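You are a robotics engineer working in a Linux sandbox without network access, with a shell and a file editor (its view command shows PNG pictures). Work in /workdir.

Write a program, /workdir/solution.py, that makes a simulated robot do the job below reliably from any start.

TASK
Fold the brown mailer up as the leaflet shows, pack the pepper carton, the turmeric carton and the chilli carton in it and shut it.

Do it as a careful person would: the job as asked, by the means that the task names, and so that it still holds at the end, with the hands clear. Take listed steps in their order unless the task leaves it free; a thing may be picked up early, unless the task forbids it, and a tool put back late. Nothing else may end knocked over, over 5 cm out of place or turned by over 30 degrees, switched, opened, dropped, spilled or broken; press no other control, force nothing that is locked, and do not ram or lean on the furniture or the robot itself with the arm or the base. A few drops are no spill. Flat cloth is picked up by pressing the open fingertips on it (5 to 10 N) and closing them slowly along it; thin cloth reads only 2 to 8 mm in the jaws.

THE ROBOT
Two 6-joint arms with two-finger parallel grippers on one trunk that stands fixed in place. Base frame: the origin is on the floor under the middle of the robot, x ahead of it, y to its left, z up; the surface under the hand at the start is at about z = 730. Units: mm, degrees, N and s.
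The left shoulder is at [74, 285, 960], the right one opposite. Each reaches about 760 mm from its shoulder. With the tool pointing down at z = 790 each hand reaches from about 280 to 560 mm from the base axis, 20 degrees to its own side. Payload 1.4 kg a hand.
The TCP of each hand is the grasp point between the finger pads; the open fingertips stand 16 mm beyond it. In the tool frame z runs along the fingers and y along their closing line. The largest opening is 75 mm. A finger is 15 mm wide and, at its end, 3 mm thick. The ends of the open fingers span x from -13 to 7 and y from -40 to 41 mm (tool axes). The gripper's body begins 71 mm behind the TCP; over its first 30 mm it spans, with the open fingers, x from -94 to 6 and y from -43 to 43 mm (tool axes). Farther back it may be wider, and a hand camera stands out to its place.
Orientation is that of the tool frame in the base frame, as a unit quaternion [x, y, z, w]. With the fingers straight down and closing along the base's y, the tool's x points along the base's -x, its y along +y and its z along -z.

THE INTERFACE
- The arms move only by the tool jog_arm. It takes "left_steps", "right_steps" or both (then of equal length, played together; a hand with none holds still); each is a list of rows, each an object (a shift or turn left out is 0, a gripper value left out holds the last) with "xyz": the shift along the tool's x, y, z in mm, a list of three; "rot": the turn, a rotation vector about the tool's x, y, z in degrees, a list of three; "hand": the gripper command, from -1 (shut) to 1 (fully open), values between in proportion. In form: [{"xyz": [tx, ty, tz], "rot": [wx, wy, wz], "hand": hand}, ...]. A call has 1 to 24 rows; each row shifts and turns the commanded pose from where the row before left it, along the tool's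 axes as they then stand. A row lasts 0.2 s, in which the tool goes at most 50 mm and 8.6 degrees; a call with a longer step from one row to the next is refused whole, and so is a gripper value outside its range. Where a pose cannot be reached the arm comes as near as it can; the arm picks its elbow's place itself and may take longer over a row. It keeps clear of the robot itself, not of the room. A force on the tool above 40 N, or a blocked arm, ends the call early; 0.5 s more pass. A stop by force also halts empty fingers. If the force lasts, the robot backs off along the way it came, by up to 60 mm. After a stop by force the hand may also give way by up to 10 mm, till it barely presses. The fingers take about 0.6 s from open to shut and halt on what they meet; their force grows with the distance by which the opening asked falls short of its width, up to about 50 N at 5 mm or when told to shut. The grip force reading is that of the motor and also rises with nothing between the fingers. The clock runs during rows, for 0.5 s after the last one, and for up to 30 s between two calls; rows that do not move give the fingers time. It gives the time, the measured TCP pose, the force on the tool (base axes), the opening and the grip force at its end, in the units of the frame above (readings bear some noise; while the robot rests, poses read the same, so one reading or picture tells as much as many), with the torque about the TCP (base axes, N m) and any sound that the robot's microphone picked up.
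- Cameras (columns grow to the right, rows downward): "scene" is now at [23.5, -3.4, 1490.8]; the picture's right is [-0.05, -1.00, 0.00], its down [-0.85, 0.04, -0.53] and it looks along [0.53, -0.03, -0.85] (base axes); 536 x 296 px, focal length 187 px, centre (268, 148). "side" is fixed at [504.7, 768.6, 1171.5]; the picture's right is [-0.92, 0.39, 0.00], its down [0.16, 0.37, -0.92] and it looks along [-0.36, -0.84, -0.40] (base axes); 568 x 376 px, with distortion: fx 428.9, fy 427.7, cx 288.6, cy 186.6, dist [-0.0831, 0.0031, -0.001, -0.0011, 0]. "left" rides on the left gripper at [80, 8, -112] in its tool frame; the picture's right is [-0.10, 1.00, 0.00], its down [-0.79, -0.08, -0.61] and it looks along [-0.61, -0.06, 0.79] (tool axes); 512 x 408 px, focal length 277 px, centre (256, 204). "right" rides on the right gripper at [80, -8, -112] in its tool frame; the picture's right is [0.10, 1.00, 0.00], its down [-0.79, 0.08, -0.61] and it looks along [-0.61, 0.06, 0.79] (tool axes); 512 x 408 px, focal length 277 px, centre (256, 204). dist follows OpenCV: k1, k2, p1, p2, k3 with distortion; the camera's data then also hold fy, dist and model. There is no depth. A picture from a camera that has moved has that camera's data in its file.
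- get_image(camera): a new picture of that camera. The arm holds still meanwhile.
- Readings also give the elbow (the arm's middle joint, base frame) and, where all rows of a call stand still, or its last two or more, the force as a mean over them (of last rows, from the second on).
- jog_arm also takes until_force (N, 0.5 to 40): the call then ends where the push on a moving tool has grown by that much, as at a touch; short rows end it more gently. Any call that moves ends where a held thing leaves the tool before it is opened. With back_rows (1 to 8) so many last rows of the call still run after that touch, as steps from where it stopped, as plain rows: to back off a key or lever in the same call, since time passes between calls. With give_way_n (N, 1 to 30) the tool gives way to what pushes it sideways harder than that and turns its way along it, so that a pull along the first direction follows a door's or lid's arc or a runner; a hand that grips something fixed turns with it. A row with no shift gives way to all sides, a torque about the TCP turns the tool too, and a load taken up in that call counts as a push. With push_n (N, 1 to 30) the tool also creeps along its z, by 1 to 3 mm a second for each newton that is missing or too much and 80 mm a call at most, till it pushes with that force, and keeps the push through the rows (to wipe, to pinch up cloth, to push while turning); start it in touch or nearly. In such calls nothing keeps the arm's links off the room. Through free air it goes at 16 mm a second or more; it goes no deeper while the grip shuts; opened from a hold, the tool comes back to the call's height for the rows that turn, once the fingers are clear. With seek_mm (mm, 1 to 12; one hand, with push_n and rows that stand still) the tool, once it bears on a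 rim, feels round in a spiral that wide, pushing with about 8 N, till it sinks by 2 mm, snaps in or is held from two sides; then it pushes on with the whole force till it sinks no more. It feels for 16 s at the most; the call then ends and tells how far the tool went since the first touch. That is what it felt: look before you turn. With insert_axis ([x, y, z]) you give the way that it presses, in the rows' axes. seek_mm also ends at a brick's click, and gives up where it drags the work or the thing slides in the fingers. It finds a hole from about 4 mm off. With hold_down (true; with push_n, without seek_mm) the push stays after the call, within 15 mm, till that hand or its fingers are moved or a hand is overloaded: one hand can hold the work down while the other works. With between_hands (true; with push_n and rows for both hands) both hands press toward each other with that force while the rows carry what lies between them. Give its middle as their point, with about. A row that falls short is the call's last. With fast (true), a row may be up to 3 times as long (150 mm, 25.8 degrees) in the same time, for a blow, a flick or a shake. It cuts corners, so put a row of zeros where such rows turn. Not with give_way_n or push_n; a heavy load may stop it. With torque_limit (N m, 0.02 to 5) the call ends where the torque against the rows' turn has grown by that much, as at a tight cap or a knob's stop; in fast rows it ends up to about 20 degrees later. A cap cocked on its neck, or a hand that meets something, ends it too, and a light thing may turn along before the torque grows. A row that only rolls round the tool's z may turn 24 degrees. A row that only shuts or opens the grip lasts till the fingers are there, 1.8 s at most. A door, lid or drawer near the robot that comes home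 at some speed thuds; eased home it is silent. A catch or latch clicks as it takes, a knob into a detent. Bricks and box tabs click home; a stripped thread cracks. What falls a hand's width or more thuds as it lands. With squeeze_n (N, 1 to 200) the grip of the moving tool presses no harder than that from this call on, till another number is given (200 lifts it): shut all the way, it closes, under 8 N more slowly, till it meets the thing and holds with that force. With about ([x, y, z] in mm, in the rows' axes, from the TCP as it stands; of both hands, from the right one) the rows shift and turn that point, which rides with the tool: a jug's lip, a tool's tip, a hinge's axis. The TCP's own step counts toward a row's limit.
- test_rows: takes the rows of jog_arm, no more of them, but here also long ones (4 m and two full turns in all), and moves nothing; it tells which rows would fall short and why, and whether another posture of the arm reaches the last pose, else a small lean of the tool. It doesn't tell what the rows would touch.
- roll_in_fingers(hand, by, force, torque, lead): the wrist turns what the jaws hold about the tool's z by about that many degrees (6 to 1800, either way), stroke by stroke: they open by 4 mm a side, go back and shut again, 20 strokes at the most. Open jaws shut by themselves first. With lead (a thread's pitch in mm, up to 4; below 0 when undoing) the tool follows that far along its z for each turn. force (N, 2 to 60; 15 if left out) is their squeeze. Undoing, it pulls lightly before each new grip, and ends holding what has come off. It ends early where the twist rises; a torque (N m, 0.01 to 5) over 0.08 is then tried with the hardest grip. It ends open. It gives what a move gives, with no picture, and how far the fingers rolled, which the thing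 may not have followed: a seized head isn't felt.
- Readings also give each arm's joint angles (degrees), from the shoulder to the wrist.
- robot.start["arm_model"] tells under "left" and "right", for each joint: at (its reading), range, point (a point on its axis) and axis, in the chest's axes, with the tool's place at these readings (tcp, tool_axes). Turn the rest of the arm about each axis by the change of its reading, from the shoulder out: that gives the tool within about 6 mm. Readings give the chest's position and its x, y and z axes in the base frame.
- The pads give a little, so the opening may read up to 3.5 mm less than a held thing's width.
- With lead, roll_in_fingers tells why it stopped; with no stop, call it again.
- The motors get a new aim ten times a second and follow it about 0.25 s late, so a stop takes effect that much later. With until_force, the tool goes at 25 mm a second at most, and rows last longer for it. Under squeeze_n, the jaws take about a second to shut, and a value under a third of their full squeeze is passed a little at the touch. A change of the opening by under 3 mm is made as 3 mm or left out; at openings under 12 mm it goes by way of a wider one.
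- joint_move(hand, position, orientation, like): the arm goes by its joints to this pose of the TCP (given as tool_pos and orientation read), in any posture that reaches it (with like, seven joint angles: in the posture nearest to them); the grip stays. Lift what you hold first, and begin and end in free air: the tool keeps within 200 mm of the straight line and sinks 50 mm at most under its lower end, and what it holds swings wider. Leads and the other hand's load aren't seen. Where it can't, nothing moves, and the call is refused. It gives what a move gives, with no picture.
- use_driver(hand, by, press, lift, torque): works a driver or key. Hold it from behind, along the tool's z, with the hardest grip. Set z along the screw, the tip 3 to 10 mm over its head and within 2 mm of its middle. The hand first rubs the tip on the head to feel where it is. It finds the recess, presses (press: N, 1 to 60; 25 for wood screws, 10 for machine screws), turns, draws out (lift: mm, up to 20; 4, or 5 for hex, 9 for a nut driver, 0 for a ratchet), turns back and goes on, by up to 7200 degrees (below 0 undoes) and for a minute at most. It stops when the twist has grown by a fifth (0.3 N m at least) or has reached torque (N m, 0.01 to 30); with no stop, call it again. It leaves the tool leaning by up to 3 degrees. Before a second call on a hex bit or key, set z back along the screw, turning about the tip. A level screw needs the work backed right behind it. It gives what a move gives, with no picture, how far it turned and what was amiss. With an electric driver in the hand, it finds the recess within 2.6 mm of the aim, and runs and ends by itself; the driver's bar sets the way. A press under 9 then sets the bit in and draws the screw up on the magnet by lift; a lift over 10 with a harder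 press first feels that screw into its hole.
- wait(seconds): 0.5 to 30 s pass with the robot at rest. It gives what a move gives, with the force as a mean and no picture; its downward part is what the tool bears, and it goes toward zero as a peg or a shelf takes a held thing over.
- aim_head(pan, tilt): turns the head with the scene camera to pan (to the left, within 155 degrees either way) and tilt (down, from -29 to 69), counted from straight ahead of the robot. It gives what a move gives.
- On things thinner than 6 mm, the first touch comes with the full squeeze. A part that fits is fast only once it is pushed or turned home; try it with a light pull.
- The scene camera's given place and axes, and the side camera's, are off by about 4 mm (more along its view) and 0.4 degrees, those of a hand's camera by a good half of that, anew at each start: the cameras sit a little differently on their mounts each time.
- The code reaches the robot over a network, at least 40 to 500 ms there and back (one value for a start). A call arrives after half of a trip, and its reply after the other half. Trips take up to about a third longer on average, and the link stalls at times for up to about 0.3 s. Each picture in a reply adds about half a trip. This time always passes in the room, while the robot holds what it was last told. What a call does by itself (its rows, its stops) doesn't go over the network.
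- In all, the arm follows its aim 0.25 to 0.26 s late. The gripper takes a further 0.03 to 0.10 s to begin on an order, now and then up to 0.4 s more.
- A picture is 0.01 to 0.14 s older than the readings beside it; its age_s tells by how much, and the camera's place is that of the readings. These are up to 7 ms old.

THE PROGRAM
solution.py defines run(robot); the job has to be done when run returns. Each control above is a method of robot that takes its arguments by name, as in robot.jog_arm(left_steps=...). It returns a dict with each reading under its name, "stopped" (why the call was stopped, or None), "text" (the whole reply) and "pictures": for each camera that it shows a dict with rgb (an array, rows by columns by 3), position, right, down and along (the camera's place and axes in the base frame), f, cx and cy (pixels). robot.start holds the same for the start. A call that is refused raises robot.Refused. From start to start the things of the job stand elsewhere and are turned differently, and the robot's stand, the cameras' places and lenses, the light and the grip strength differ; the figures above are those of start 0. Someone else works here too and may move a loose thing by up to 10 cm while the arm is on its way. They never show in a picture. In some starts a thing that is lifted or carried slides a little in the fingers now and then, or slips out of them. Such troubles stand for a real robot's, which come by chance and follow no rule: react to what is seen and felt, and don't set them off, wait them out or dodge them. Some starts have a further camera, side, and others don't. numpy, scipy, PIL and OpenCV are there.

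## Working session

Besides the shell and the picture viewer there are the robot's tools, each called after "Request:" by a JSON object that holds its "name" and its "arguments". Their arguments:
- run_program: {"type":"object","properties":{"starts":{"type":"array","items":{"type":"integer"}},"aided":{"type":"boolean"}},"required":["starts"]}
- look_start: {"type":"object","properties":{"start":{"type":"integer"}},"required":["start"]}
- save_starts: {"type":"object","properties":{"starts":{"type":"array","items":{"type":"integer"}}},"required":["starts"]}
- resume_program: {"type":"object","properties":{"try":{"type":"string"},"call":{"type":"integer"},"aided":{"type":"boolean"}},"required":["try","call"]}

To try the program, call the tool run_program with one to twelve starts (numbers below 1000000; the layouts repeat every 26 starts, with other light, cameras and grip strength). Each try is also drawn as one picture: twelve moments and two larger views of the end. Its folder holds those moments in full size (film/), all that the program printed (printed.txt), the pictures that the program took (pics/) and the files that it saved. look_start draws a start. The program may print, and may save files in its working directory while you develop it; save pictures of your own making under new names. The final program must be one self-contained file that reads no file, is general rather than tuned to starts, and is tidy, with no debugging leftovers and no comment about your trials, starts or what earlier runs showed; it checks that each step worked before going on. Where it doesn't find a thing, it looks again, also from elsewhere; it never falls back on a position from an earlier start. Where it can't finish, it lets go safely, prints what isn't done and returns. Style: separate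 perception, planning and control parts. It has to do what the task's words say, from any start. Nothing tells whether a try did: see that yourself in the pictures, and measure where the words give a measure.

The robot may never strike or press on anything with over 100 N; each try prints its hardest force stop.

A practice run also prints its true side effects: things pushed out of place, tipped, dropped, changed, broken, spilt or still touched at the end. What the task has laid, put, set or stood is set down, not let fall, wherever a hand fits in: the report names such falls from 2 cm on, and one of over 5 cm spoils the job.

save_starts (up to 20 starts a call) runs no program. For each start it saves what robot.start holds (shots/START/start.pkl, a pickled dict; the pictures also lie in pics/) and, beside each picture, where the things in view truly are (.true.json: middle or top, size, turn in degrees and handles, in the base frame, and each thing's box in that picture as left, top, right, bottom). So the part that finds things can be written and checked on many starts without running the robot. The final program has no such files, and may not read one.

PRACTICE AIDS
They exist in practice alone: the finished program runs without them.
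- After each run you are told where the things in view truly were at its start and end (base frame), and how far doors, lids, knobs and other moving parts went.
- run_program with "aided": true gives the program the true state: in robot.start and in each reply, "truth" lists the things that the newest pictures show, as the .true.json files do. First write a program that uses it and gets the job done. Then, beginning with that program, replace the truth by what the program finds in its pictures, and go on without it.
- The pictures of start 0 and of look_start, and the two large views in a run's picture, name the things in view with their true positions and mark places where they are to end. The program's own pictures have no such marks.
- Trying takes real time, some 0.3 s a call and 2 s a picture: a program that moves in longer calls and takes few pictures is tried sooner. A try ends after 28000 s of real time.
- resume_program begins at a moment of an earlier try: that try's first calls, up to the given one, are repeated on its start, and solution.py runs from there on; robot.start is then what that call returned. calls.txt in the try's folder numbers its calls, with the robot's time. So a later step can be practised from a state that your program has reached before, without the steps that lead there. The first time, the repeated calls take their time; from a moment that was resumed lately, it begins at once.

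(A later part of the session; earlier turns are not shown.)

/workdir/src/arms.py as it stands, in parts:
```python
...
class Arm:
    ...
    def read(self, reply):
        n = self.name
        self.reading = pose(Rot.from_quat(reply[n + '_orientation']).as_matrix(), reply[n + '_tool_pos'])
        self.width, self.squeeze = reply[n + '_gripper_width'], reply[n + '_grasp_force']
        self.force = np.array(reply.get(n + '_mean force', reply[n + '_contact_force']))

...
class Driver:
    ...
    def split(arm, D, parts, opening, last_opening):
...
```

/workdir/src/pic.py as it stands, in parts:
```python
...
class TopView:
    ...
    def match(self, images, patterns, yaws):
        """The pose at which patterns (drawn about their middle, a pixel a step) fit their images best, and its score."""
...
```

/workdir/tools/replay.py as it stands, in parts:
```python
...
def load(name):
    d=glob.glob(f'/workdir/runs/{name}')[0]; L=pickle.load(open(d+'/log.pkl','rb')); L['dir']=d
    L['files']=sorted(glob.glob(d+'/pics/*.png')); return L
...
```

```bash
cd /workdir; for d in runs/05[3456]_*; do python3 - $d <<'EOF'
import sys,re
L=open(sys.argv[1]+'/trace.txt').read().split('\n')
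k=[i for i,l in enumerate(L) if '== folding the ears in' in l]
if k:
    b=[(re.findall(r'back\??=(\d+)(:[+-]\d+)?',l) or [None])[0] for l in L[k[0]-2:k[0]+9]]
    print(sys.argv[1][5:],[''.join(x) for x in b if x],end=' | ')
EOF
done; echo; grep -v "go_to_view" runs/056_start133/trace.txt | awk -F'[# ]' '$2>=275' | cut -c1-200
```

```text
053_start54 ['155:-65', '92', '88'] | 053_start57 ['155:-64', '92', '87'] | 053_start58 ['156:-64', '93', '89'] | 053_start59 ['155:-65', '92', '88'] | 053_start60 ['156:-64', '93', '89'] | 053_start62 ['156:-65', '93', '88'] | 053_start65 ['157:-65', '94', '90'] | 053_start66 ['157:-66', '93', '89'] | 053_start70 ['157:-66', '93', '88'] | 053_start72 ['156:-65', '92', '88'] | 053_start74 ['155:-64', '92', '87'] | 053_start76 ['155:-65', '91', '87'] | 054_start103 ['157:-65', '93', '88'] | 054_start79 ['156:-65', '92', '89'] | 054_start81 ['155:-64', '92', '88'] | 054_start87 ['156:-65', '92', '88'] | 054_start89 ['155:-65', '92', '88'] | 054_start90 ['157:-66', '92', '88'] | 054_start93 ['156:-65', '92', '87'] | 054_start94 ['156:-65', '92', '88'] | 054_start95 ['156:-64', '92', '88'] | 054_start97 ['156:-65', '92', '88'] | 054_start99 ['157:-65', '93', '89'] | 055_start106 ['155:-65', '92', '88'] | 055_start110 ['155:-65', '92', '87'] | 055_start113 ['157:-64', '94', '90'] | 055_start116 ['156:-65', '92', '88'] | 055_start118 ['156:-65', '92', '88'] | 055_start122 ['155:-64', '92', '88'] | 055_start124 ['155:-64', '92', '88'] | 055_start126 ['157:-65', '93', '89'] | 055_start75 ['155:-65', '92', '88'] | 056_start108 ['158:-65', '94', '90'] | 056_start118 ['156:-65', '92', '87'] | 056_start131 ['156:-65', '92', '88'] | 056_start133 ['156:-65', '93', '89'] | 056_start134 ['158:-65', '94', '90'] | 056_start137 ['155:-65', '92', '88'] |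 056_start141 ['155:-64', '92', '88'] | 056_start143 ['154:-64', '91', '87'] | 056_start149 ['160:-64', '96', '92'] | 056_start154 ['156:-65', '92', '88'] | 
#275 538s look32 rl 0.78 0.3s dM[-4.6 -5.2  0.1] innerL=89:+5 tuck=0:+7
#275 538s cartons chilli ~1 at[414. -39.] d[-2.4 -1.6 -2.5] BOX[ 48.9  11.6   0.  750. ]
#275 538s == pushing the cartons together
#276 542s close_row/reach M399,9,-86
#277 545s action2/close_row M398,8,-86 |r [82 -0 26] F[-2  2 -0] w44 |l [81  0 27] F[-2  1 -1] w44
#278 546s action2/close_row M398,8,-86 |r [83  1 17] F[-1 -2  3] w44 |l [82  1 19] F[-2 -1  1] w44
#279 547s action2/close_row M398,8,-86 |r [83  1 14] F[-1 -2  2] w44 |l [82  1 15] F[-2 -0  2] w44
#280 548s action2/close_row M398,8,-86 |r [83  1 11] F[-2 -1  2] w44 |l [82  1 10] F[-2 -0  3] w44
#281 551s action2/close_row M403,10,-76 tilt1 innerL=88 |r [52  3 12] F[ 5 -1  2] w23 |l [56 -1 11] F[ 5 -2  2] w18
#282 553s action2/close_row M403,13,-78 wingR=23 |r [ 74 -34  76] F[-2  3 -2] w36 |l [ 81 -34  76] F[-3  2 -1] w36
#285 555s look33 rl 0.80 0.1s dM[-4.2 -4.1  0.1] innerL=88:+5 wingR=23:-9 tuck=0:+8
#285 555s cartons pepper ~3 at[400.  49.] d[-0.5  7.5  3.5] BOX[-35.8   4.6  -2.  750. ] turmeric ~1 at[411.  11.] d[-2.7  0.8  2. ] BOX[  3.6   7.4  -2.  750. ] chilli ~1 at[424. -27.] d[1.7 5.1 4. ]
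#285 555s == shutting the lid
#286 560s pinch_wall/reach M403,13,-78
#287 564s hold_wall/pinch_wall M402,12,-78 |l [ 50 -47  36] F[-1  0  2] w1
#288 565s hold_wall/pinch_wall M388,0,-90 |l [ 50 -53  36] F[ 2 -2 -0] w1
#289 566s square_up/hold_wall M388,0,-90 |l [ 50 -47  35] F[ 0 -1  4] w1
#293 570s look34 rr 0.74 1.5s dM[-4.  -4.8 -0.2] innerL=88:+5 topL=91:-4 wingR=23:-7
#294 574s withdraw/shift M388,0,-90 |l [ 78 -49  75] F[-1  3 -1] w40
#297 577s look35 rl 0.79 1.0s dM[-3.  -5.1  0. ] front?=90:-1 innerL=88:+5 topL=91:-4 wingR=23:-6 tuck=0:+9
#298 583s take_lid/reach M388,0,-90
#299 587s fold_wings/take_lid M386,1,-91 lid=-6 |l [58 48 80] F[ 0 -1  1] w1
#300 588s fold_wings/tilt_lid M385,2,-91 back=91 lid=3 |l [58 42 81] F[0 3 0] w1
#304 592s look36 rr 0.78 0.4s dM[-3.1 -5.2  1. ] innerL=88:+4 topL=91:-5 lid=3:-0 wingR=23:-6 tuck=0:+8
#305 596s fold_wing/reach M385,2,-91
#306 599s fold_wings/fold_wing M384,2,-91 wingR=86 |r [81 13 92] F[ 2  2 -1] w57
#307 602s fold_wings/fold_wing M385,3,-90 wingR=172 |r [60 13 81] F[ 1 -3  5] w4
#308 605s fold_wings/release_lid M386,4,-91 wingL=0 |l [128  25 104] F[-1 -2  1] w56
#309 606s fold_wings/tilt_lid M386,4,-92 |r [58 41 83] F[ 0 -1  4] w3
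#313 612s look37 ll 0.84 1.1s dM[-3.  -4.5  0.6] topL=91:-5 lid=3:-0 wingR=172:+0 tuck=0:+8
#314 617s fold_wing/reach M388,4,-93
#315 619s fold_wings/fold_wing M386,4,-92 wingL=101 |l [77 12 92] F[ 1  4 -2] w56
#316 622s fold_wings/fold_wing M389,4,-92 wingL=172 |l [56 14 81] F[-0  0  5] w4
#317 625s fold_wings/release_lid M388,4,-92 wingL=93 |l [129  22 103] F[ 2  3 -2] w56
#318 627s fold_wings/tilt_lid M389,4,-93 tilt1 lid=26 |r [58 28 79] F[1 1 3] w3
#322 633s look38 ll 0.81 1.1s dM[-2.4 -5.2  0.3] topL=91:-5 wingL=93:+1 lid=26:-1 tuck=0:+6
#323 637s fold_tuck/reach M390,4,-93 tilt1
#324 640s shut_lid/fold_tuck M392,2,-93 lid=28 tuck=122 |l [ 12 -13 105] F[ 2 -5  1] w44
#325 641s shut_lid/fold_tuck M395,2,-94 |l [ 11 -18 102] F[-2  3  1] w34
#326 642s shut_lid/fold_tuck M393,3,-93 tuck=133 |l [ 11 -11 102] F[-1  2  0] w30
#327 644s shut_lid/fold_tuck M393,3,-93 tuck=137 |l [ 11  -9 102] F[-1  3  0] w26
#328 646s shut_lid/fold_tuck M391,3,-93 tuck=142 |l [ 11  -8 103] F[-0  2 -1] w23
#329 648s shut_lid/fold_tuck M389,3,-92 tuck=153 |l [ 11  -5 103] F[-2  5  1] w17
#330 648s shut_lid/fold_tuck M387,4,-92 |l [ 11  -6 104] F[ 1 -0 -1] w17
#331 651s fold_tuck/release_lid M379,2,-93 lid=25 wingR=169 |r [131   4  90] F[-2  1 -2] w56
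#332 655s fold_tuck/reach M378,2,-93
#333 657s action2/shut_lid M381,1,-92 tilt10 lid=74 |l [  6 -24  65] F[1 1 6] w18
#334 660s action2/shut_lid M384,2,-92 lid=91 wingR=103 tuck=94 |l [ 11 -46  53] F[ 1 -2  4] w50
#335 662s withdraw/shift M382,5,-92 lid=61 tuck=105 |l [ 61  -5 152] F[-0  1 -2] w50
#339 667s look39 rl 0.87 2.9s dM[-2.9 -4.9  0.2] innerL=88:+4 topL=91:-5 wingL=93:+2 lid=61:-1 wingR=103:-5 tuck=105:+1
#339 667s == shutting the lid
#340 674s fold_wings/reach M382,5,-92
#341 677s shut_lid/fold_wings M384,-24,-89 wingL=97 lid=37 tuck=91 |l [ 52 -17  97] F[ 0  1 -1] w0
#345 682s look40 rr 0.69 1.8s dM[-13.1  -4.8   0.1] innerL=88:+4 topL=91:-5 lid=37:-1 wingR=103:-6 tuck=91:+14
#346 686s fold_wing/reach M384,-24,-89
#347 689s fold_wings/fold_wing M384,-24,-89 wingL=96 wingR=108 |r [ 80 -10  68] F[ 0 -1  2] w57
#348 692s fold_wings/fold_wing M404,-10,-89 tilt3 wingL=93 lid=45 wingR=172 |r [59 11 65] F[ 1 -2  6] w3
#349 694s withdraw/shift M404,-10,-89 tilt2 tuck=78 |l [148 -17 119] F[-2 -2  1] w0
#350 695s fold_wings/tilt_lid M407,1,-91 tilt10 |r [60 41 88] F[ 1 -1  5] w3
#354 701s look41 ll 0.48 REJECTED 2.0s
#354 701s look42 ll 0.66 FAR 4.5s dM[-2.9 -2.6 -1. ] topL=91:-5 lid=44:-11 wingR=172:+2~4
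#355 710s fold_tuck/reach M406,3,-91 tilt8 lid=43
#356 712s shut_lid/fold_tuck M406,3,-91 tilt8 tuck=128 |l [ 12 -13  97] F[ 2 -4  1] w44
#357 714s shut_lid/fold_tuck M407,3,-92 tilt9 tuck=130 |l [ 11 -17  96] F[-1  1  1] w34
#358 715s shut_lid/fold_tuck M407,3,-93 tilt7 tuck=137 |l [ 11 -12  95] F[-1  5  1] w28
#359 716s shut_lid/fold_tuck M405,3,-92 tilt5 lid=39 |l [ 11 -14  95] F[-1  4 -0] w29
#360 719s fold_tuck/release_lid M406,-10,-97 lid=42 wingR=146 tuck=126 |r [132   1  84] F[-2 -0 -3] w56
#361 723s fold_tuck/reach M406,-9,-97
#362 725s action2/shut_lid M409,-5,-97 lid=76 wingR=132 tuck=119 |l [ 11 -36  53] F[-1  0  2] w29
#363 728s action2/shut_lid M406,-5,-96 lid=91 wingR=103 tuck=93 |l [ 13 -53  54] F[ 2 -2  4] w50
#364 730s withdraw/shift M404,0,-96 lid=68 tuck=104 |l [ 59  -5 155] F[ 0 -1 -1] w50
#368 734s look43 rl 0.82 2.6s dM[-2.5 -5.2  0.5] innerL=88:+4 topL=91:-5 wingL=92:+7 lid=68:+1 wingR=103:+0 tuck=104:-18
#368 734s == shutting the lid
#369 742s fold_wings/reach M404,0,-96
#370 746s shut_lid/fold_wings M402,-36,-93 lid=65 |l [ 52 -28 106] F[-1  0 -1] w0
#374 750s look44 rr 0.55 REJECTED 1.8s
#374 750s look45 rr 0.81 FAR 3.7s dM[-3.7 -5.3 -0.5] innerL=88:+4 topL=91:-5 wingL=92:-80 lid=65:+0
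#375 759s fold_wing/reach M402,-36,-93
#376 762s fold_wings/fold_wing M404,-26,-95 |r [ 79 -10  42] F[ 0 -0  3] w56
#377 765s fold_wings/fold_wing M412,-7,-94 |r [64  6 33] F[ 0 -0  3] w0
#378 767s withdraw/shift M412,-7,-94 |l [164 -24 129] F[-2 -1  0] w0
#379 770s fold_wings/tilt_lid M412,-1,-93 |r [60 42 77] F[ 1 -0  0] w0
#383 776s look46 ll 0.78 1.6s dM[-4.8 -6.3  0.4] topL=91:-5 lid=65:-2 wingR=103:+68~9
#384 782s fold_wing/reach M412,-1,-93
#385 784s fold_wings/fold_wing M413,-15,-91 |l [ 77 -11  42] F[1 0 3] w56
#386 787s fold_wings/fold_wing M418,-34,-92 |l [60  3 36] F[-0 -1  2] w0
#387 790s fold_wings/release_lid M418,-36,-92 |l [131 -14  57] F[ 1 -0  3] w56
#388 792s fold_wings/tilt_lid M414,-36,-93 |r [60 29 74] F[0 0 2] w0
#392 800s look47 ll 0.79 2.3s dM[-9.1 -6.5  0.7] front=89:-4 wingL=92:+14~4 lid=66:-1 wingR=103:+68~9 tuck=104:+6
#393 804s fold_tuck/reach M414,-36,-93
#394 807s shut_lid/fold_tuck M445,-44,-105 lid=85 tuck=94 |l [  8 -21  57] F[ 2 -5  2] w44
#395 808s shut_lid/fold_tuck M441,-43,-104 lid=88 tuck=92 |l [  8 -26  53] F[-2  4  0] w34
#396 810s shut_lid/fold_tuck M441,-43,-104 |l [  8 -23  54] F[-2  4  0] w30
#397 811s shut_lid/fold_tuck M439,-43,-104 |l [  8 -23  54] F[-2  4  0] w26
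#398 812s shut_lid/fold_tuck M439,-42,-104 |l [  9 -25  54] F[ 1 -0  0] w22
#399 814s shut_lid/fold_tuck M438,-42,-104 |l [  9 -25  54] F[ 0  1 -0] w18
#400 815s shut_lid/fold_tuck M432,-40,-101 lid=91 |l [ 11 -35  51] F[-2  3  1] w18
#401 819s fold_tuck/release_lid M420,-101,-114 tilt4 topR=92 innerR=87 tuck=90 |r [127 -13  76] F[-5  3  4] w55
#402 824s fold_tuck/reach M416,-105,-114 lid=77 tuck=100
#403 827s action2/shut_lid M416,-105,-114 |l [ 13 -39  53] F[0 1 2] w18
#404 830s action2/shut_lid M419,-105,-116 |l [ 17 -55  50] F[ 2 -3 -0] w50
#405 832s withdraw/shift M419,-105,-116 |l [ 62  -3 154] F[-1 -1 -1] w50
#409 837s look48 rl 0.29 REJECTED 3.3s
#409 837s look49 rl 0.85 FAR 10.0s dM[-0.7 -6.6  0.3] topL=91:-5 topR=92:-7 innerR=87:+4 wingL?=92:+11 lid=77:-1 wingR=103:+9 tuck=100:+7
```

```bash
cd /workdir; cat > /tmp/t.py <<'EOF'
import pickle,glob,sys,re,numpy as np
for d in sorted(glob.glob('/workdir/runs/'+sys.argv[1])):
    try: L=pickle.load(open(d+'/log.pkl','rb'))
    except: continue
    T=open(d+'/trace.txt').read().split('\n'); out=[]; last={}
    A={}
    for c,e in enumerate(L['log'],1+L['before']):
        for t in e['reply'].get('truth') or []:
            if 'now' in t: last[t['name'][13:]]=t['now']
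        A[c]=dict(last),e['reply']
    n=0
    for l in T:
        m=re.match(r'#(\d+) \d+s (\S+)',l)
        if m and m[2] in('shut_lid/fold_tuck',):
            a,r=A[int(m[1])]; out.append(f"{r['left_gripper_width']:.0f}:{a['tuck flap']:.0f}({r['left_grasp_force']:.1f})")
        if m and m[2]=='action2/shut_lid':
            a,r=A[int(m[1])]; out.append(f"[L{a['lid']:.0f} T{a['tuck flap']:.0f}]"); n+=1
            if n==2:
                a,r=A[min(int(m[1])+5,max(A))]; out.append(f"=> L{a['lid']:.1f} T{a['tuck flap']:.1f} F{a['front wall']:.1f}"); break
    if out: print(d[14:].replace('start',''),' '.join(out))
EOF
python3 /tmp/t.py '05[3456]*'
```

```text
053_54 44:117(0.0) 34:117(0.5) 30:120(1.6) 26:128(1.5) 22:136(2.5) 22:135(3.8) [L72 T131] [L90 T90] => L89.7 T89.9 F89.0
053_57 44:121(1.0) 34:119(0.7) 31:122(0.3) 26:128(1.1) 21:138(1.9) 21:137(2.8) [L75 T133] [L90 T90] => L89.1 T90.4 F89.1
053_58 44:118(1.1) 34:118(0.9) 30:120(0.8) 26:128(1.6) 22:136(2.3) 22:135(2.4) [L73 T131] [L89 T91] => L88.5 T91.1 F89.0
053_59 44:116(0.8) 34:116(0.1) 30:119(1.4) 24:129(1.7) 21:136(1.8) 17:144(2.8) 17:144(3.7) [L70 T140] [L89 T90] => L88.5 T91.1 F89.0
053_60 44:122(0.4) 34:120(0.8) 30:122(1.9) 30:121(1.1) [L70 T115] [L90 T90] => L89.6 T90.0 F89.0
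053_62 44:119(0.3) 35:118(1.0) 31:122(0.0) 26:127(1.8) 20:139(1.8) 18:145(2.6) 18:144(3.0) [L70 T141] [L89 T90] => L88.4 T91.2 F89.1
053_65 44:119(0.8) 34:118(0.7) 30:119(1.0) 24:129(1.5) 22:135(2.2) 22:134(2.9) [L72 T129] [L77 T100] => L43.0 T79.3 F89.5
053_66 44:128(0.9) 34:124(0.9) 30:122(0.5) 26:128(1.3) 21:139(2.0) 21:137(2.6) [L72 T133] [L89 T90] => L89.0 T90.6 F89.0
053_70 44:124(0.2) 34:123(0.2) 30:123(0.8) 26:131(0.6) 23:138(1.0) 17:148(2.8) 17:148(2.8) [L66 T147] [L90 T90] => L88.5 T91.0 F89.0
053_72 44:118(1.2) 34:118(0.1) 30:120(0.8) 25:129(2.0) 25:128(2.7) [L70 T122] [L88 T91] => L88.2 T91.3 F89.0
053_74 44:108(0.8) 34:112(0.1) 31:114(0.4) 26:125(0.2) 21:134(2.4) 21:134(2.9) [L71 T128] [L87 T92] => L86.6 T92.9 F89.0
053_76 44:125(1.0) 34:121(0.5) 31:126(0.4) 26:132(1.6) 22:140(2.7) 22:140(2.5) [L72 T137] [L79 T99] => L42.7 T82.7 F89.7
054_103 44:112(1.0) 34:114(0.3) 31:116(0.4) 26:122(1.2) 22:132(2.4) 22:131(2.7) [L72 T124] [L87 T92] => L87.2 T92.2 F89.0
054_79 44:118(0.1) 34:117(0.7) 31:120(0.4) 26:127(1.6) 21:136(1.9) 21:135(3.1) [L73 T131] [L89 T91] => L88.3 T91.3 F89.0
054_81 45:119(0.6) 34:119(0.5) 30:121(0.2) 24:131(1.7) 21:139(1.4) 16:148(2.8) 16:148(3.2) [L68 T145] [L89 T91] => L87.8 T91.7 F89.1
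054_87 44:118(0.9) 34:119(0.4) 30:124(0.9) 25:130(2.4) 25:130(2.6) [L71 T124] [L89 T91] => L88.6 T91.0 F89.0
054_89 44:114(0.0) 34:115(0.2) 30:115(1.8) 24:127(2.2) 26:121(2.2) [L72 T111] [L88 T91] => L88.3 T91.2 F89.0
054_90 44:114(0.5) 34:116(0.3) 28:123(2.4) 28:123(2.1) [L70 T116] [L90 T90] => L89.5 T90.0 F89.0
054_93 44:114(0.3) 35:115(0.4) 31:119(0.9) 26:124(0.7) 22:132(1.4) 17:145(2.3) 17:144(2.9) [L70 T141] [L88 T92] => L87.1 T92.4 F89.0
054_94 44:119(0.5) 34:115(0.1) 30:117(1.0) 26:124(1.1) 21:136(2.6) 21:134(3.0) [L72 T129] [L87 T92] => L86.6 T92.8 F89.1
054_95 44:121(0.7) 34:120(0.7) 30:121(0.9) 25:129(2.1) 25:128(2.8) [L71 T122] [L87 T92] => L87.4 T92.1 F89.0
054_99 44:114(0.5) 34:118(0.6) 31:121(0.3) 25:129(1.5) 20:138(2.5) 20:137(3.3) [L72 T133] [L89 T91] => L88.4 T91.2 F89.0
055_106 44:114(0.7) 34:115(0.6) 30:117(2.1) 30:116(2.7) [L70 T108] [L90 T90] => L89.5 T90.0 F89.0
055_110 44:119(0.6) 34:117(0.5) 31:119(0.4) 26:126(2.0) 26:125(2.4) [L71 T118] [L88 T91] => L88.4 T91.1 F89.0
055_113 44:110(0.8) 34:111(1.1) 31:116(0.4) 24:126(2.7) 24:125(2.9) [L71 T113] [L87 T93] => L86.9 T92.6 F89.1
055_116 44:122(0.7) 34:117(1.0) 29:124(1.1) 26:131(2.1) 26:130(2.9) [L72 T124] [L90 T90] => L89.8 T89.7 F89.0
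055_118 44:117(0.7) 34:118(0.3) 31:120(0.7) 26:127(1.4) 22:136(1.7) 18:143(2.4) 18:143(2.8) [L66 T142] 43:135(0.0) 34:135(0.0) 30:133(0.0) 26:129(0.0) 22:127(0.0) 18:124(0.1) 18:120(0.1)
055_122 44:116(0.8) 34:115(0.4) 30:118(2.1) 30:115(1.5) [L69 T104] [L89 T91] => L88.9 T90.6 F89.0
055_124 44:122(0.5) 34:120(0.4) 30:122(1.8) 26:128(0.4) 21:137(3.0) 21:136(3.1) [L73 T133] [L89 T90] => L88.5 T91.0 F89.1
055_126 44:119(0.8) 34:116(0.4) 30:122(1.3) 26:130(1.7) 22:137(1.9) 22:136(3.0) [L74 T132] [L91 T89] => L91.0 T88.6 F89.0
055_75 44:112(1.3) 34:118(0.5) 30:118(1.3) 24:128(1.9) 25:127(2.4) [L69 T120] [L88 T92] => L88.1 T91.5 F89.0
056_108 44:113(0.4) 34:114(0.5) 30:119(1.6) 24:128(1.2) 21:136(1.8) 17:143(3.2) 17:143(3.8) [L69 T142] [L87 T93] => L86.4 T93.0 F89.1
056_118 44:124(1.0) 34:122(0.7) 30:120(0.2) 26:125(1.1) 22:134(1.4) 18:143(1.3) 18:142(3.0) [L71 T139] [L88 T92] => L87.6 T91.9 F89.0
056_131 44:115(0.2) 34:118(0.6) 31:120(1.3) 26:128(1.1) 20:138(1.3) 18:143(1.3) 18:142(3.1) [L72 T137] [L89 T90] => L88.3 T91.2 F89.1
056_133 44:122(0.5) 34:123(0.8) 30:133(0.5) 26:137(1.5) 23:142(1.5) 17:153(2.1) 17:153(2.2) [L74 T152] [L91 T94] => L61.1 T105.1 F89.3
056_134 44:127(0.6) 34:123(0.4) 30:125(0.7) 25:133(1.4) 22:140(1.5) 18:147(2.2) 18:147(2.2) [L68 T145] [L90 T90] => L88.8 T90.7 F89.1
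056_137 44:123(0.7) 34:122(1.0) 30:120(0.1) 26:125(0.8) 20:136(2.4) 20:136(3.1) [L74 T131] [L89 T91] => L88.4 T91.2 F89.0
056_141 44:114(0.6) 34:116(0.6) 31:119(1.0) 25:128(2.5) 25:128(2.2) [L72 T121] [L88 T91] => L88.5 T91.1 F89.0
056_143 44:116(0.4) 34:117(0.1) 30:120(2.0) 30:119(2.3) [L68 T112] [L89 T91] => L88.9 T90.7 F89.0
056_154 44:121(0.7) 34:118(0.1) 30:122(0.9) 25:132(1.8) 21:139(1.9) 21:139(3.0) [L72 T136] [L90 T90] => L89.1 T90.5 F89.0
```

```bash
cd /workdir; grep -v "go_to_view" runs/056_start133/trace.txt | awk -F'[# ]' '$2<=40' | cut -c1-200; echo; grep -v "go_to_view" runs/056_start108/trace.txt | awk -F'[# ]' '$2>=19 && $2<=104' | cut -c1-200
```

```text
#0 0s == looking for the blank
#1 3s survey/reach M472,-66,-45
#3 5s look0 s 0.68 0.1s dM[-5.5 -1.7  0.2]
#4 5s look1 r 0.72 0.2s dM[-5.3 -2.   0.2]
#5 5s look2 l 0.72 0.1s dM[-5.4 -1.9  0.1]
#8 12s look3 r 0.81 0.1s dM[-5.4 -1.8  0.2]
#8 12s look4 l 0.80 0.1s dM[-5.6 -1.6  0.2]
#11 16s look5 r 0.77 0.1s dM[-5.6 -1.4  0.1]
#11 16s look6 l 0.75 0.1s dM[-5.7 -1.4  0.1]
#11 16s cartons pepper ~2 at[310. 218.] d[-7.6  5.8  1.2] turmeric ~2 at[ 591. -317.] d[-6.7  3.8  1.8] chilli ~1 at[ 670. -124.] d[-8.1  2.2  0.5]
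#11 16s == folding the front wall up
#11 16s == clearing the board
#12 23s pull_carton/reach M472,-66,-45
#13 23s cartons pepper ~1 at[310. 218.] d[-6.  -4.3  0.5]
#14 25s pull_carton/reach M472,-66,-45
#15 27s clear_way/pull_carton M472,-66,-45 |l [288  35   5] F[1 0 2] w28
#16 28s clear_way/pull_carton M472,-66,-45 |l [299  62   5] F[-0  0  1] w28
#17 30s clear_way/pull_carton M472,-66,-45 |l [326 128   5] F[-1  1  2] w28
#17 30s TROUBLE stopped in row 8 (left hand): the force on the tool passed its limit at 40 N (the readings are from after the stop); the commanded pose is now the measured one
#18 32s withdraw/shift M472,-66,-45 |l [329 129  53] F[-1 -1 -1] w45
#19 34s clear_hands/shift M472,-66,-45 |r [ 128 -172  196] F[-1 -2 -2] w75
#20 36s clear_hands/shift M472,-66,-45 |l [357 160 198] F[-1 -1 -1] w45
#23 39s look7 rl 0.81 0.2s dM[-5.6 -0.9  0.2]
#26 42s look8 rl 0.81 0.2s dM[-5.9 -0.7  0.1]
#26 42s == clearing the board
#27 46s pull_carton/reach M472,-66,-45
#28 46s cartons
#30 51s cartons pepper ~1 at[330. 286.] d[4.9 1.7 1.5]
#30 51s == clearing the board
#31 55s pull_carton/reach M472,-66,-45
#32 55s cartons pepper ~1 at[330. 286.] d[-6.   1.9  0.8]
#33 57s pull_carton/reach M472,-66,-45
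#34 59s clear_way/pull_carton M472,-66,-45 |l [335 100   5] F[ 1 -0  1] w28
#35 60s clear_way/pull_carton M472,-66,-45 |l [341 116   5] F[ 0 -1 -0] w28
#36 62s clear_way/pull_carton M472,-66,-45 |l [363 186   6] F[-2 -0  3] w28
#37 64s clear_way/pull_carton M472,-66,-45 |l [358 170  63] F[ 1  0 -2] w60
#38 64s cartons pepper ~1 at[356. 343.] d[-5.9  5.5  0. ]
#38 64s == laying the blank straight
#39 68s drag/reach M472,-66,-45
#40 70s action2/drag M472,-66,-45 |r [ 59 -29  -4] F[-0 -2 11] w0 |l [109  43   1] F[-2  0 21] w0

#19 31s cartons pepper ~1 at[404. 246.] d[ 6.3 -8.3 -0.2]
#19 31s == clearing the board
#20 34s pull_carton/reach M472,-66,-45
#21 34s cartons pepper ~1 at[404. 246.] d[ 7.8 -7.5 -0.2]
#22 36s pull_carton/reach M472,-66,-45
#23 38s clear_way/pull_carton M472,-66,-45 |l [307 148   7] F[ 0 -0  1] w28
#24 39s clear_way/pull_carton M472,-66,-45 |l [291 157   6] F[ 3 -2  2] w28
#25 41s clear_way/pull_carton M472,-66,-45 |l [223 196   6] F[ 4 -1  1] w28
#26 43s clear_way/pull_carton M472,-66,-45 |l [227 193  65] F[-1  1 -2] w60
#27 43s cartons pepper ~3 at[481. 236.] d[ 4.3 -7.9 -0.5]
#27 43s == laying the blank straight
#28 46s drag/reach M472,-66,-45
#29 48s action2/drag M472,-66,-45 |r [ 58 -27  -0] F[-1 -3 11] w0 |l [112  45  -6] F[ 4 -1  1] w0
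#30 49s action2/drag M472,-66,-45 |l [113  46  -7] F[ 2 -0  4] w0
#31 50s action2/drag M472,-66,-45 |l [113  45  -8] F[ 5 -1  8] w0
#33 57s action2/drag M407,-17,-70 |r [-79 -65  -0] F[ 8  1 15] w0 |l [165  85  -7] F[-4 -3 10] w0
#34 58s action2/drag M403,-15,-72 |r [-86 -68  -0] F[ 7  2 15] w0 |l [165  86  -7] F[-3 -3  8] w0
#35 59s action2/drag M400,-14,-73 |r [-91 -71  -1] F[ 5  2 16] w0 |l [166  87  -7] F[ 0 -4  9] w0
#36 60s action2/drag M397,-14,-75 |r [-106  -69   -1] F[ 3  5 13] w0 |l [166  88  -7] F[-1 -5 11] w0
#37 61s action2/drag M397,-13,-75 |r [-107  -70   -1] F[ 4  7 12] w0 |l [165  89  -7] F[-3 -5  9] w0
#38 62s action2/drag M397,-13,-75 |r [-102  -72   -1] F[ 3  5 14] w0 |l [165  90  -7] F[-2 -5  8] w0
#39 63s action2/drag M397,-13,-75 |r [-99 -74  -2] F[ 2  6 16] w0 |l [164  94  -6] F[ 1 -5  7] w0
#40 65s action2/drag M395,-14,-75 |r [-96 -76  24] F[ 0 -1 -1] w0 |l [163  91  23] F[-2  1 -2] w0
#43 67s look7 rl 0.46 REJECTED 0.3s
#43 67s look8 rl 0.68 FAR 3.3s dM[ 4.7  4.4 -0.1]
#43 67s == laying the blank straight
#44 73s drag/reach M395,-14,-75
#45 75s action2/drag M395,-14,-75 |r [ 87 -13  -0] F[ 1  3 12] w0 |l [138  16  -4] F[-0 -0  1] w0
#46 76s action2/drag M395,-14,-75 |l [138  16  -5] F[ 0 -0  5] w0
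#47 79s action2/drag M387,1,-82 |r [ 61 -34  -1] F[ 5  4 16] w0 |l [155  36  -6] F[ 1 -3  4] w0
#48 80s action2/drag M387,1,-82 |l [155  36  -6] F[ 2 -4  6] w0
#49 81s action2/drag M387,1,-82 |r [ 61 -36  -2] F[ 6  7 17] w0 |l [155  36  -6] F[-1  1  8] w0
#50 82s action2/drag M385,2,-83 |r [ 58 -40  -1] F[ 7  6 16] w0 |l [155  38  -6] F[ 3 -5  8] w0
#51 83s action2/drag M384,3,-84 |r [ 55 -44  -1] F[ 7  7 16] w0 |l [154  38  -6] F[ 1 -0  7] w0
#52 84s action2/drag M382,3,-86 |r [ 52 -47  -1] F[ 6  5 17] w0 |l [153  40  -6] F[ 4 -4  7] w0
#53 86s action2/drag M382,3,-86 |r [ 54 -44  23] F[ 1 -2 -0] w0 |l [152  40  25] F[-1  1 -3] w0
#56 88s look9 rl 0.67 0.2s dM[2.9 4.3 0.4]
#59 91s look10 r 0.64 0.1s dM[3.  4.3 0.4]
#59 91s look11 l 0.82 0.1s dM[2.6 4.7 0.4]
#62 95s look12 r 0.60 0.1s dM[2.7 4.7 0.4]
#62 95s look13 l 0.78 0.1s dM[2.9 4.9 0.4]
#65 98s look14 r 0.53 REJECTED 0.1s
#65 98s look15 l 0.79 0.1s dM[3.  4.9 0.4]
#68 101s look16 r 0.62 0.1s dM[2.9 4.9 0.4]
#68 101s look17 l 0.79 0.1s dM[3.1 4.8 0.4]
#71 105s look18 r 0.46 REJECTED 0.1s
#71 105s look19 l 0.81 0.1s dM[3.2 4.9 0.4]
#74 110s look20 r 0.52 REJECTED 0.1s
#74 110s look21 l 0.77 0.1s dM[2.9 4.8 0.4]
#75 113s press/reach M382,3,-86
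#76 115s fold_front/press M382,3,-86 |l [-4 25 -7] F[ 2  3 13] w0
#77 118s action2/fold_front M382,2,-85 front=43 |r [ 72 -83  27] F[-1 -4 -1] w0
#78 121s action2/fold_front M383,2,-85 front=147 fearR=-17 |r [ 73 -20  16] F[-0 -7 12] w0
#79 123s action2/fold_front M383,2,-85 front=75 fearR=-6 |r [ 72 -69  38] F[-2  2 -2] w0
#80 124s withdraw/shift M382,3,-85 fearL=-6 |l [11 34 32] F[ 1 -2 -0] w0
#83 128s look22 rl 0.64 2.2s dM[ 4.   5.8 -0.1] fearL=-6:+6 front=75:-3 fearR=-6:+8
#83 128s == lifting the lid
#84 133s pinch_wall/reach M382,3,-85
#85 136s lift_lid/pinch_wall M382,2,-85 front=90 |l [ 39 -45  38] F[ 1 -2  1] w2
#86 137s lift_lid/pinch_wall M377,3,-90 tilt1 |l [ 45 -47  39] F[-4  1  5] w2
#90 141s look23 rr 0.59 REJECTED 1.8s
#90 141s look24 rr 0.60 FAR REJECTED 3.5s
#90 141s TROUBLE the mailer is not where it was
#91 149s withdraw/shift M377,5,-90 front=75 |l [ 53 -46  84] F[-0  0 -1] w45
#92 151s clear_hands/shift M377,5,-90 |r [ 99  43 116] F[-1  0 -3] w75
#93 153s clear_hands/shift M377,5,-90 |l [ 93 -47 213] F[-1  0 -2] w45
#96 155s look25 rl 0.70 2.5s dM[4.4 5.8 0. ] fearL=-6:+5 front=75:+0 fearR=-6:+8
#99 160s look26 rl 0.66 1.8s dM[3.8 5.2 0.3] fearL=-6:+4 fearR=-6:+8
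#99 160s == lifting the lid
#100 165s pinch_wall/reach M377,5,-90
#101 168s lift_lid/pinch_wall M376,3,-90 front=90 |l [ 41 -46  37] F[ 2 -3  1] w2
#102 169s lift_lid/pinch_wall M377,5,-90 tilt1 |l [ 43 -44  38] F[ 1 -2 -0] w2
```

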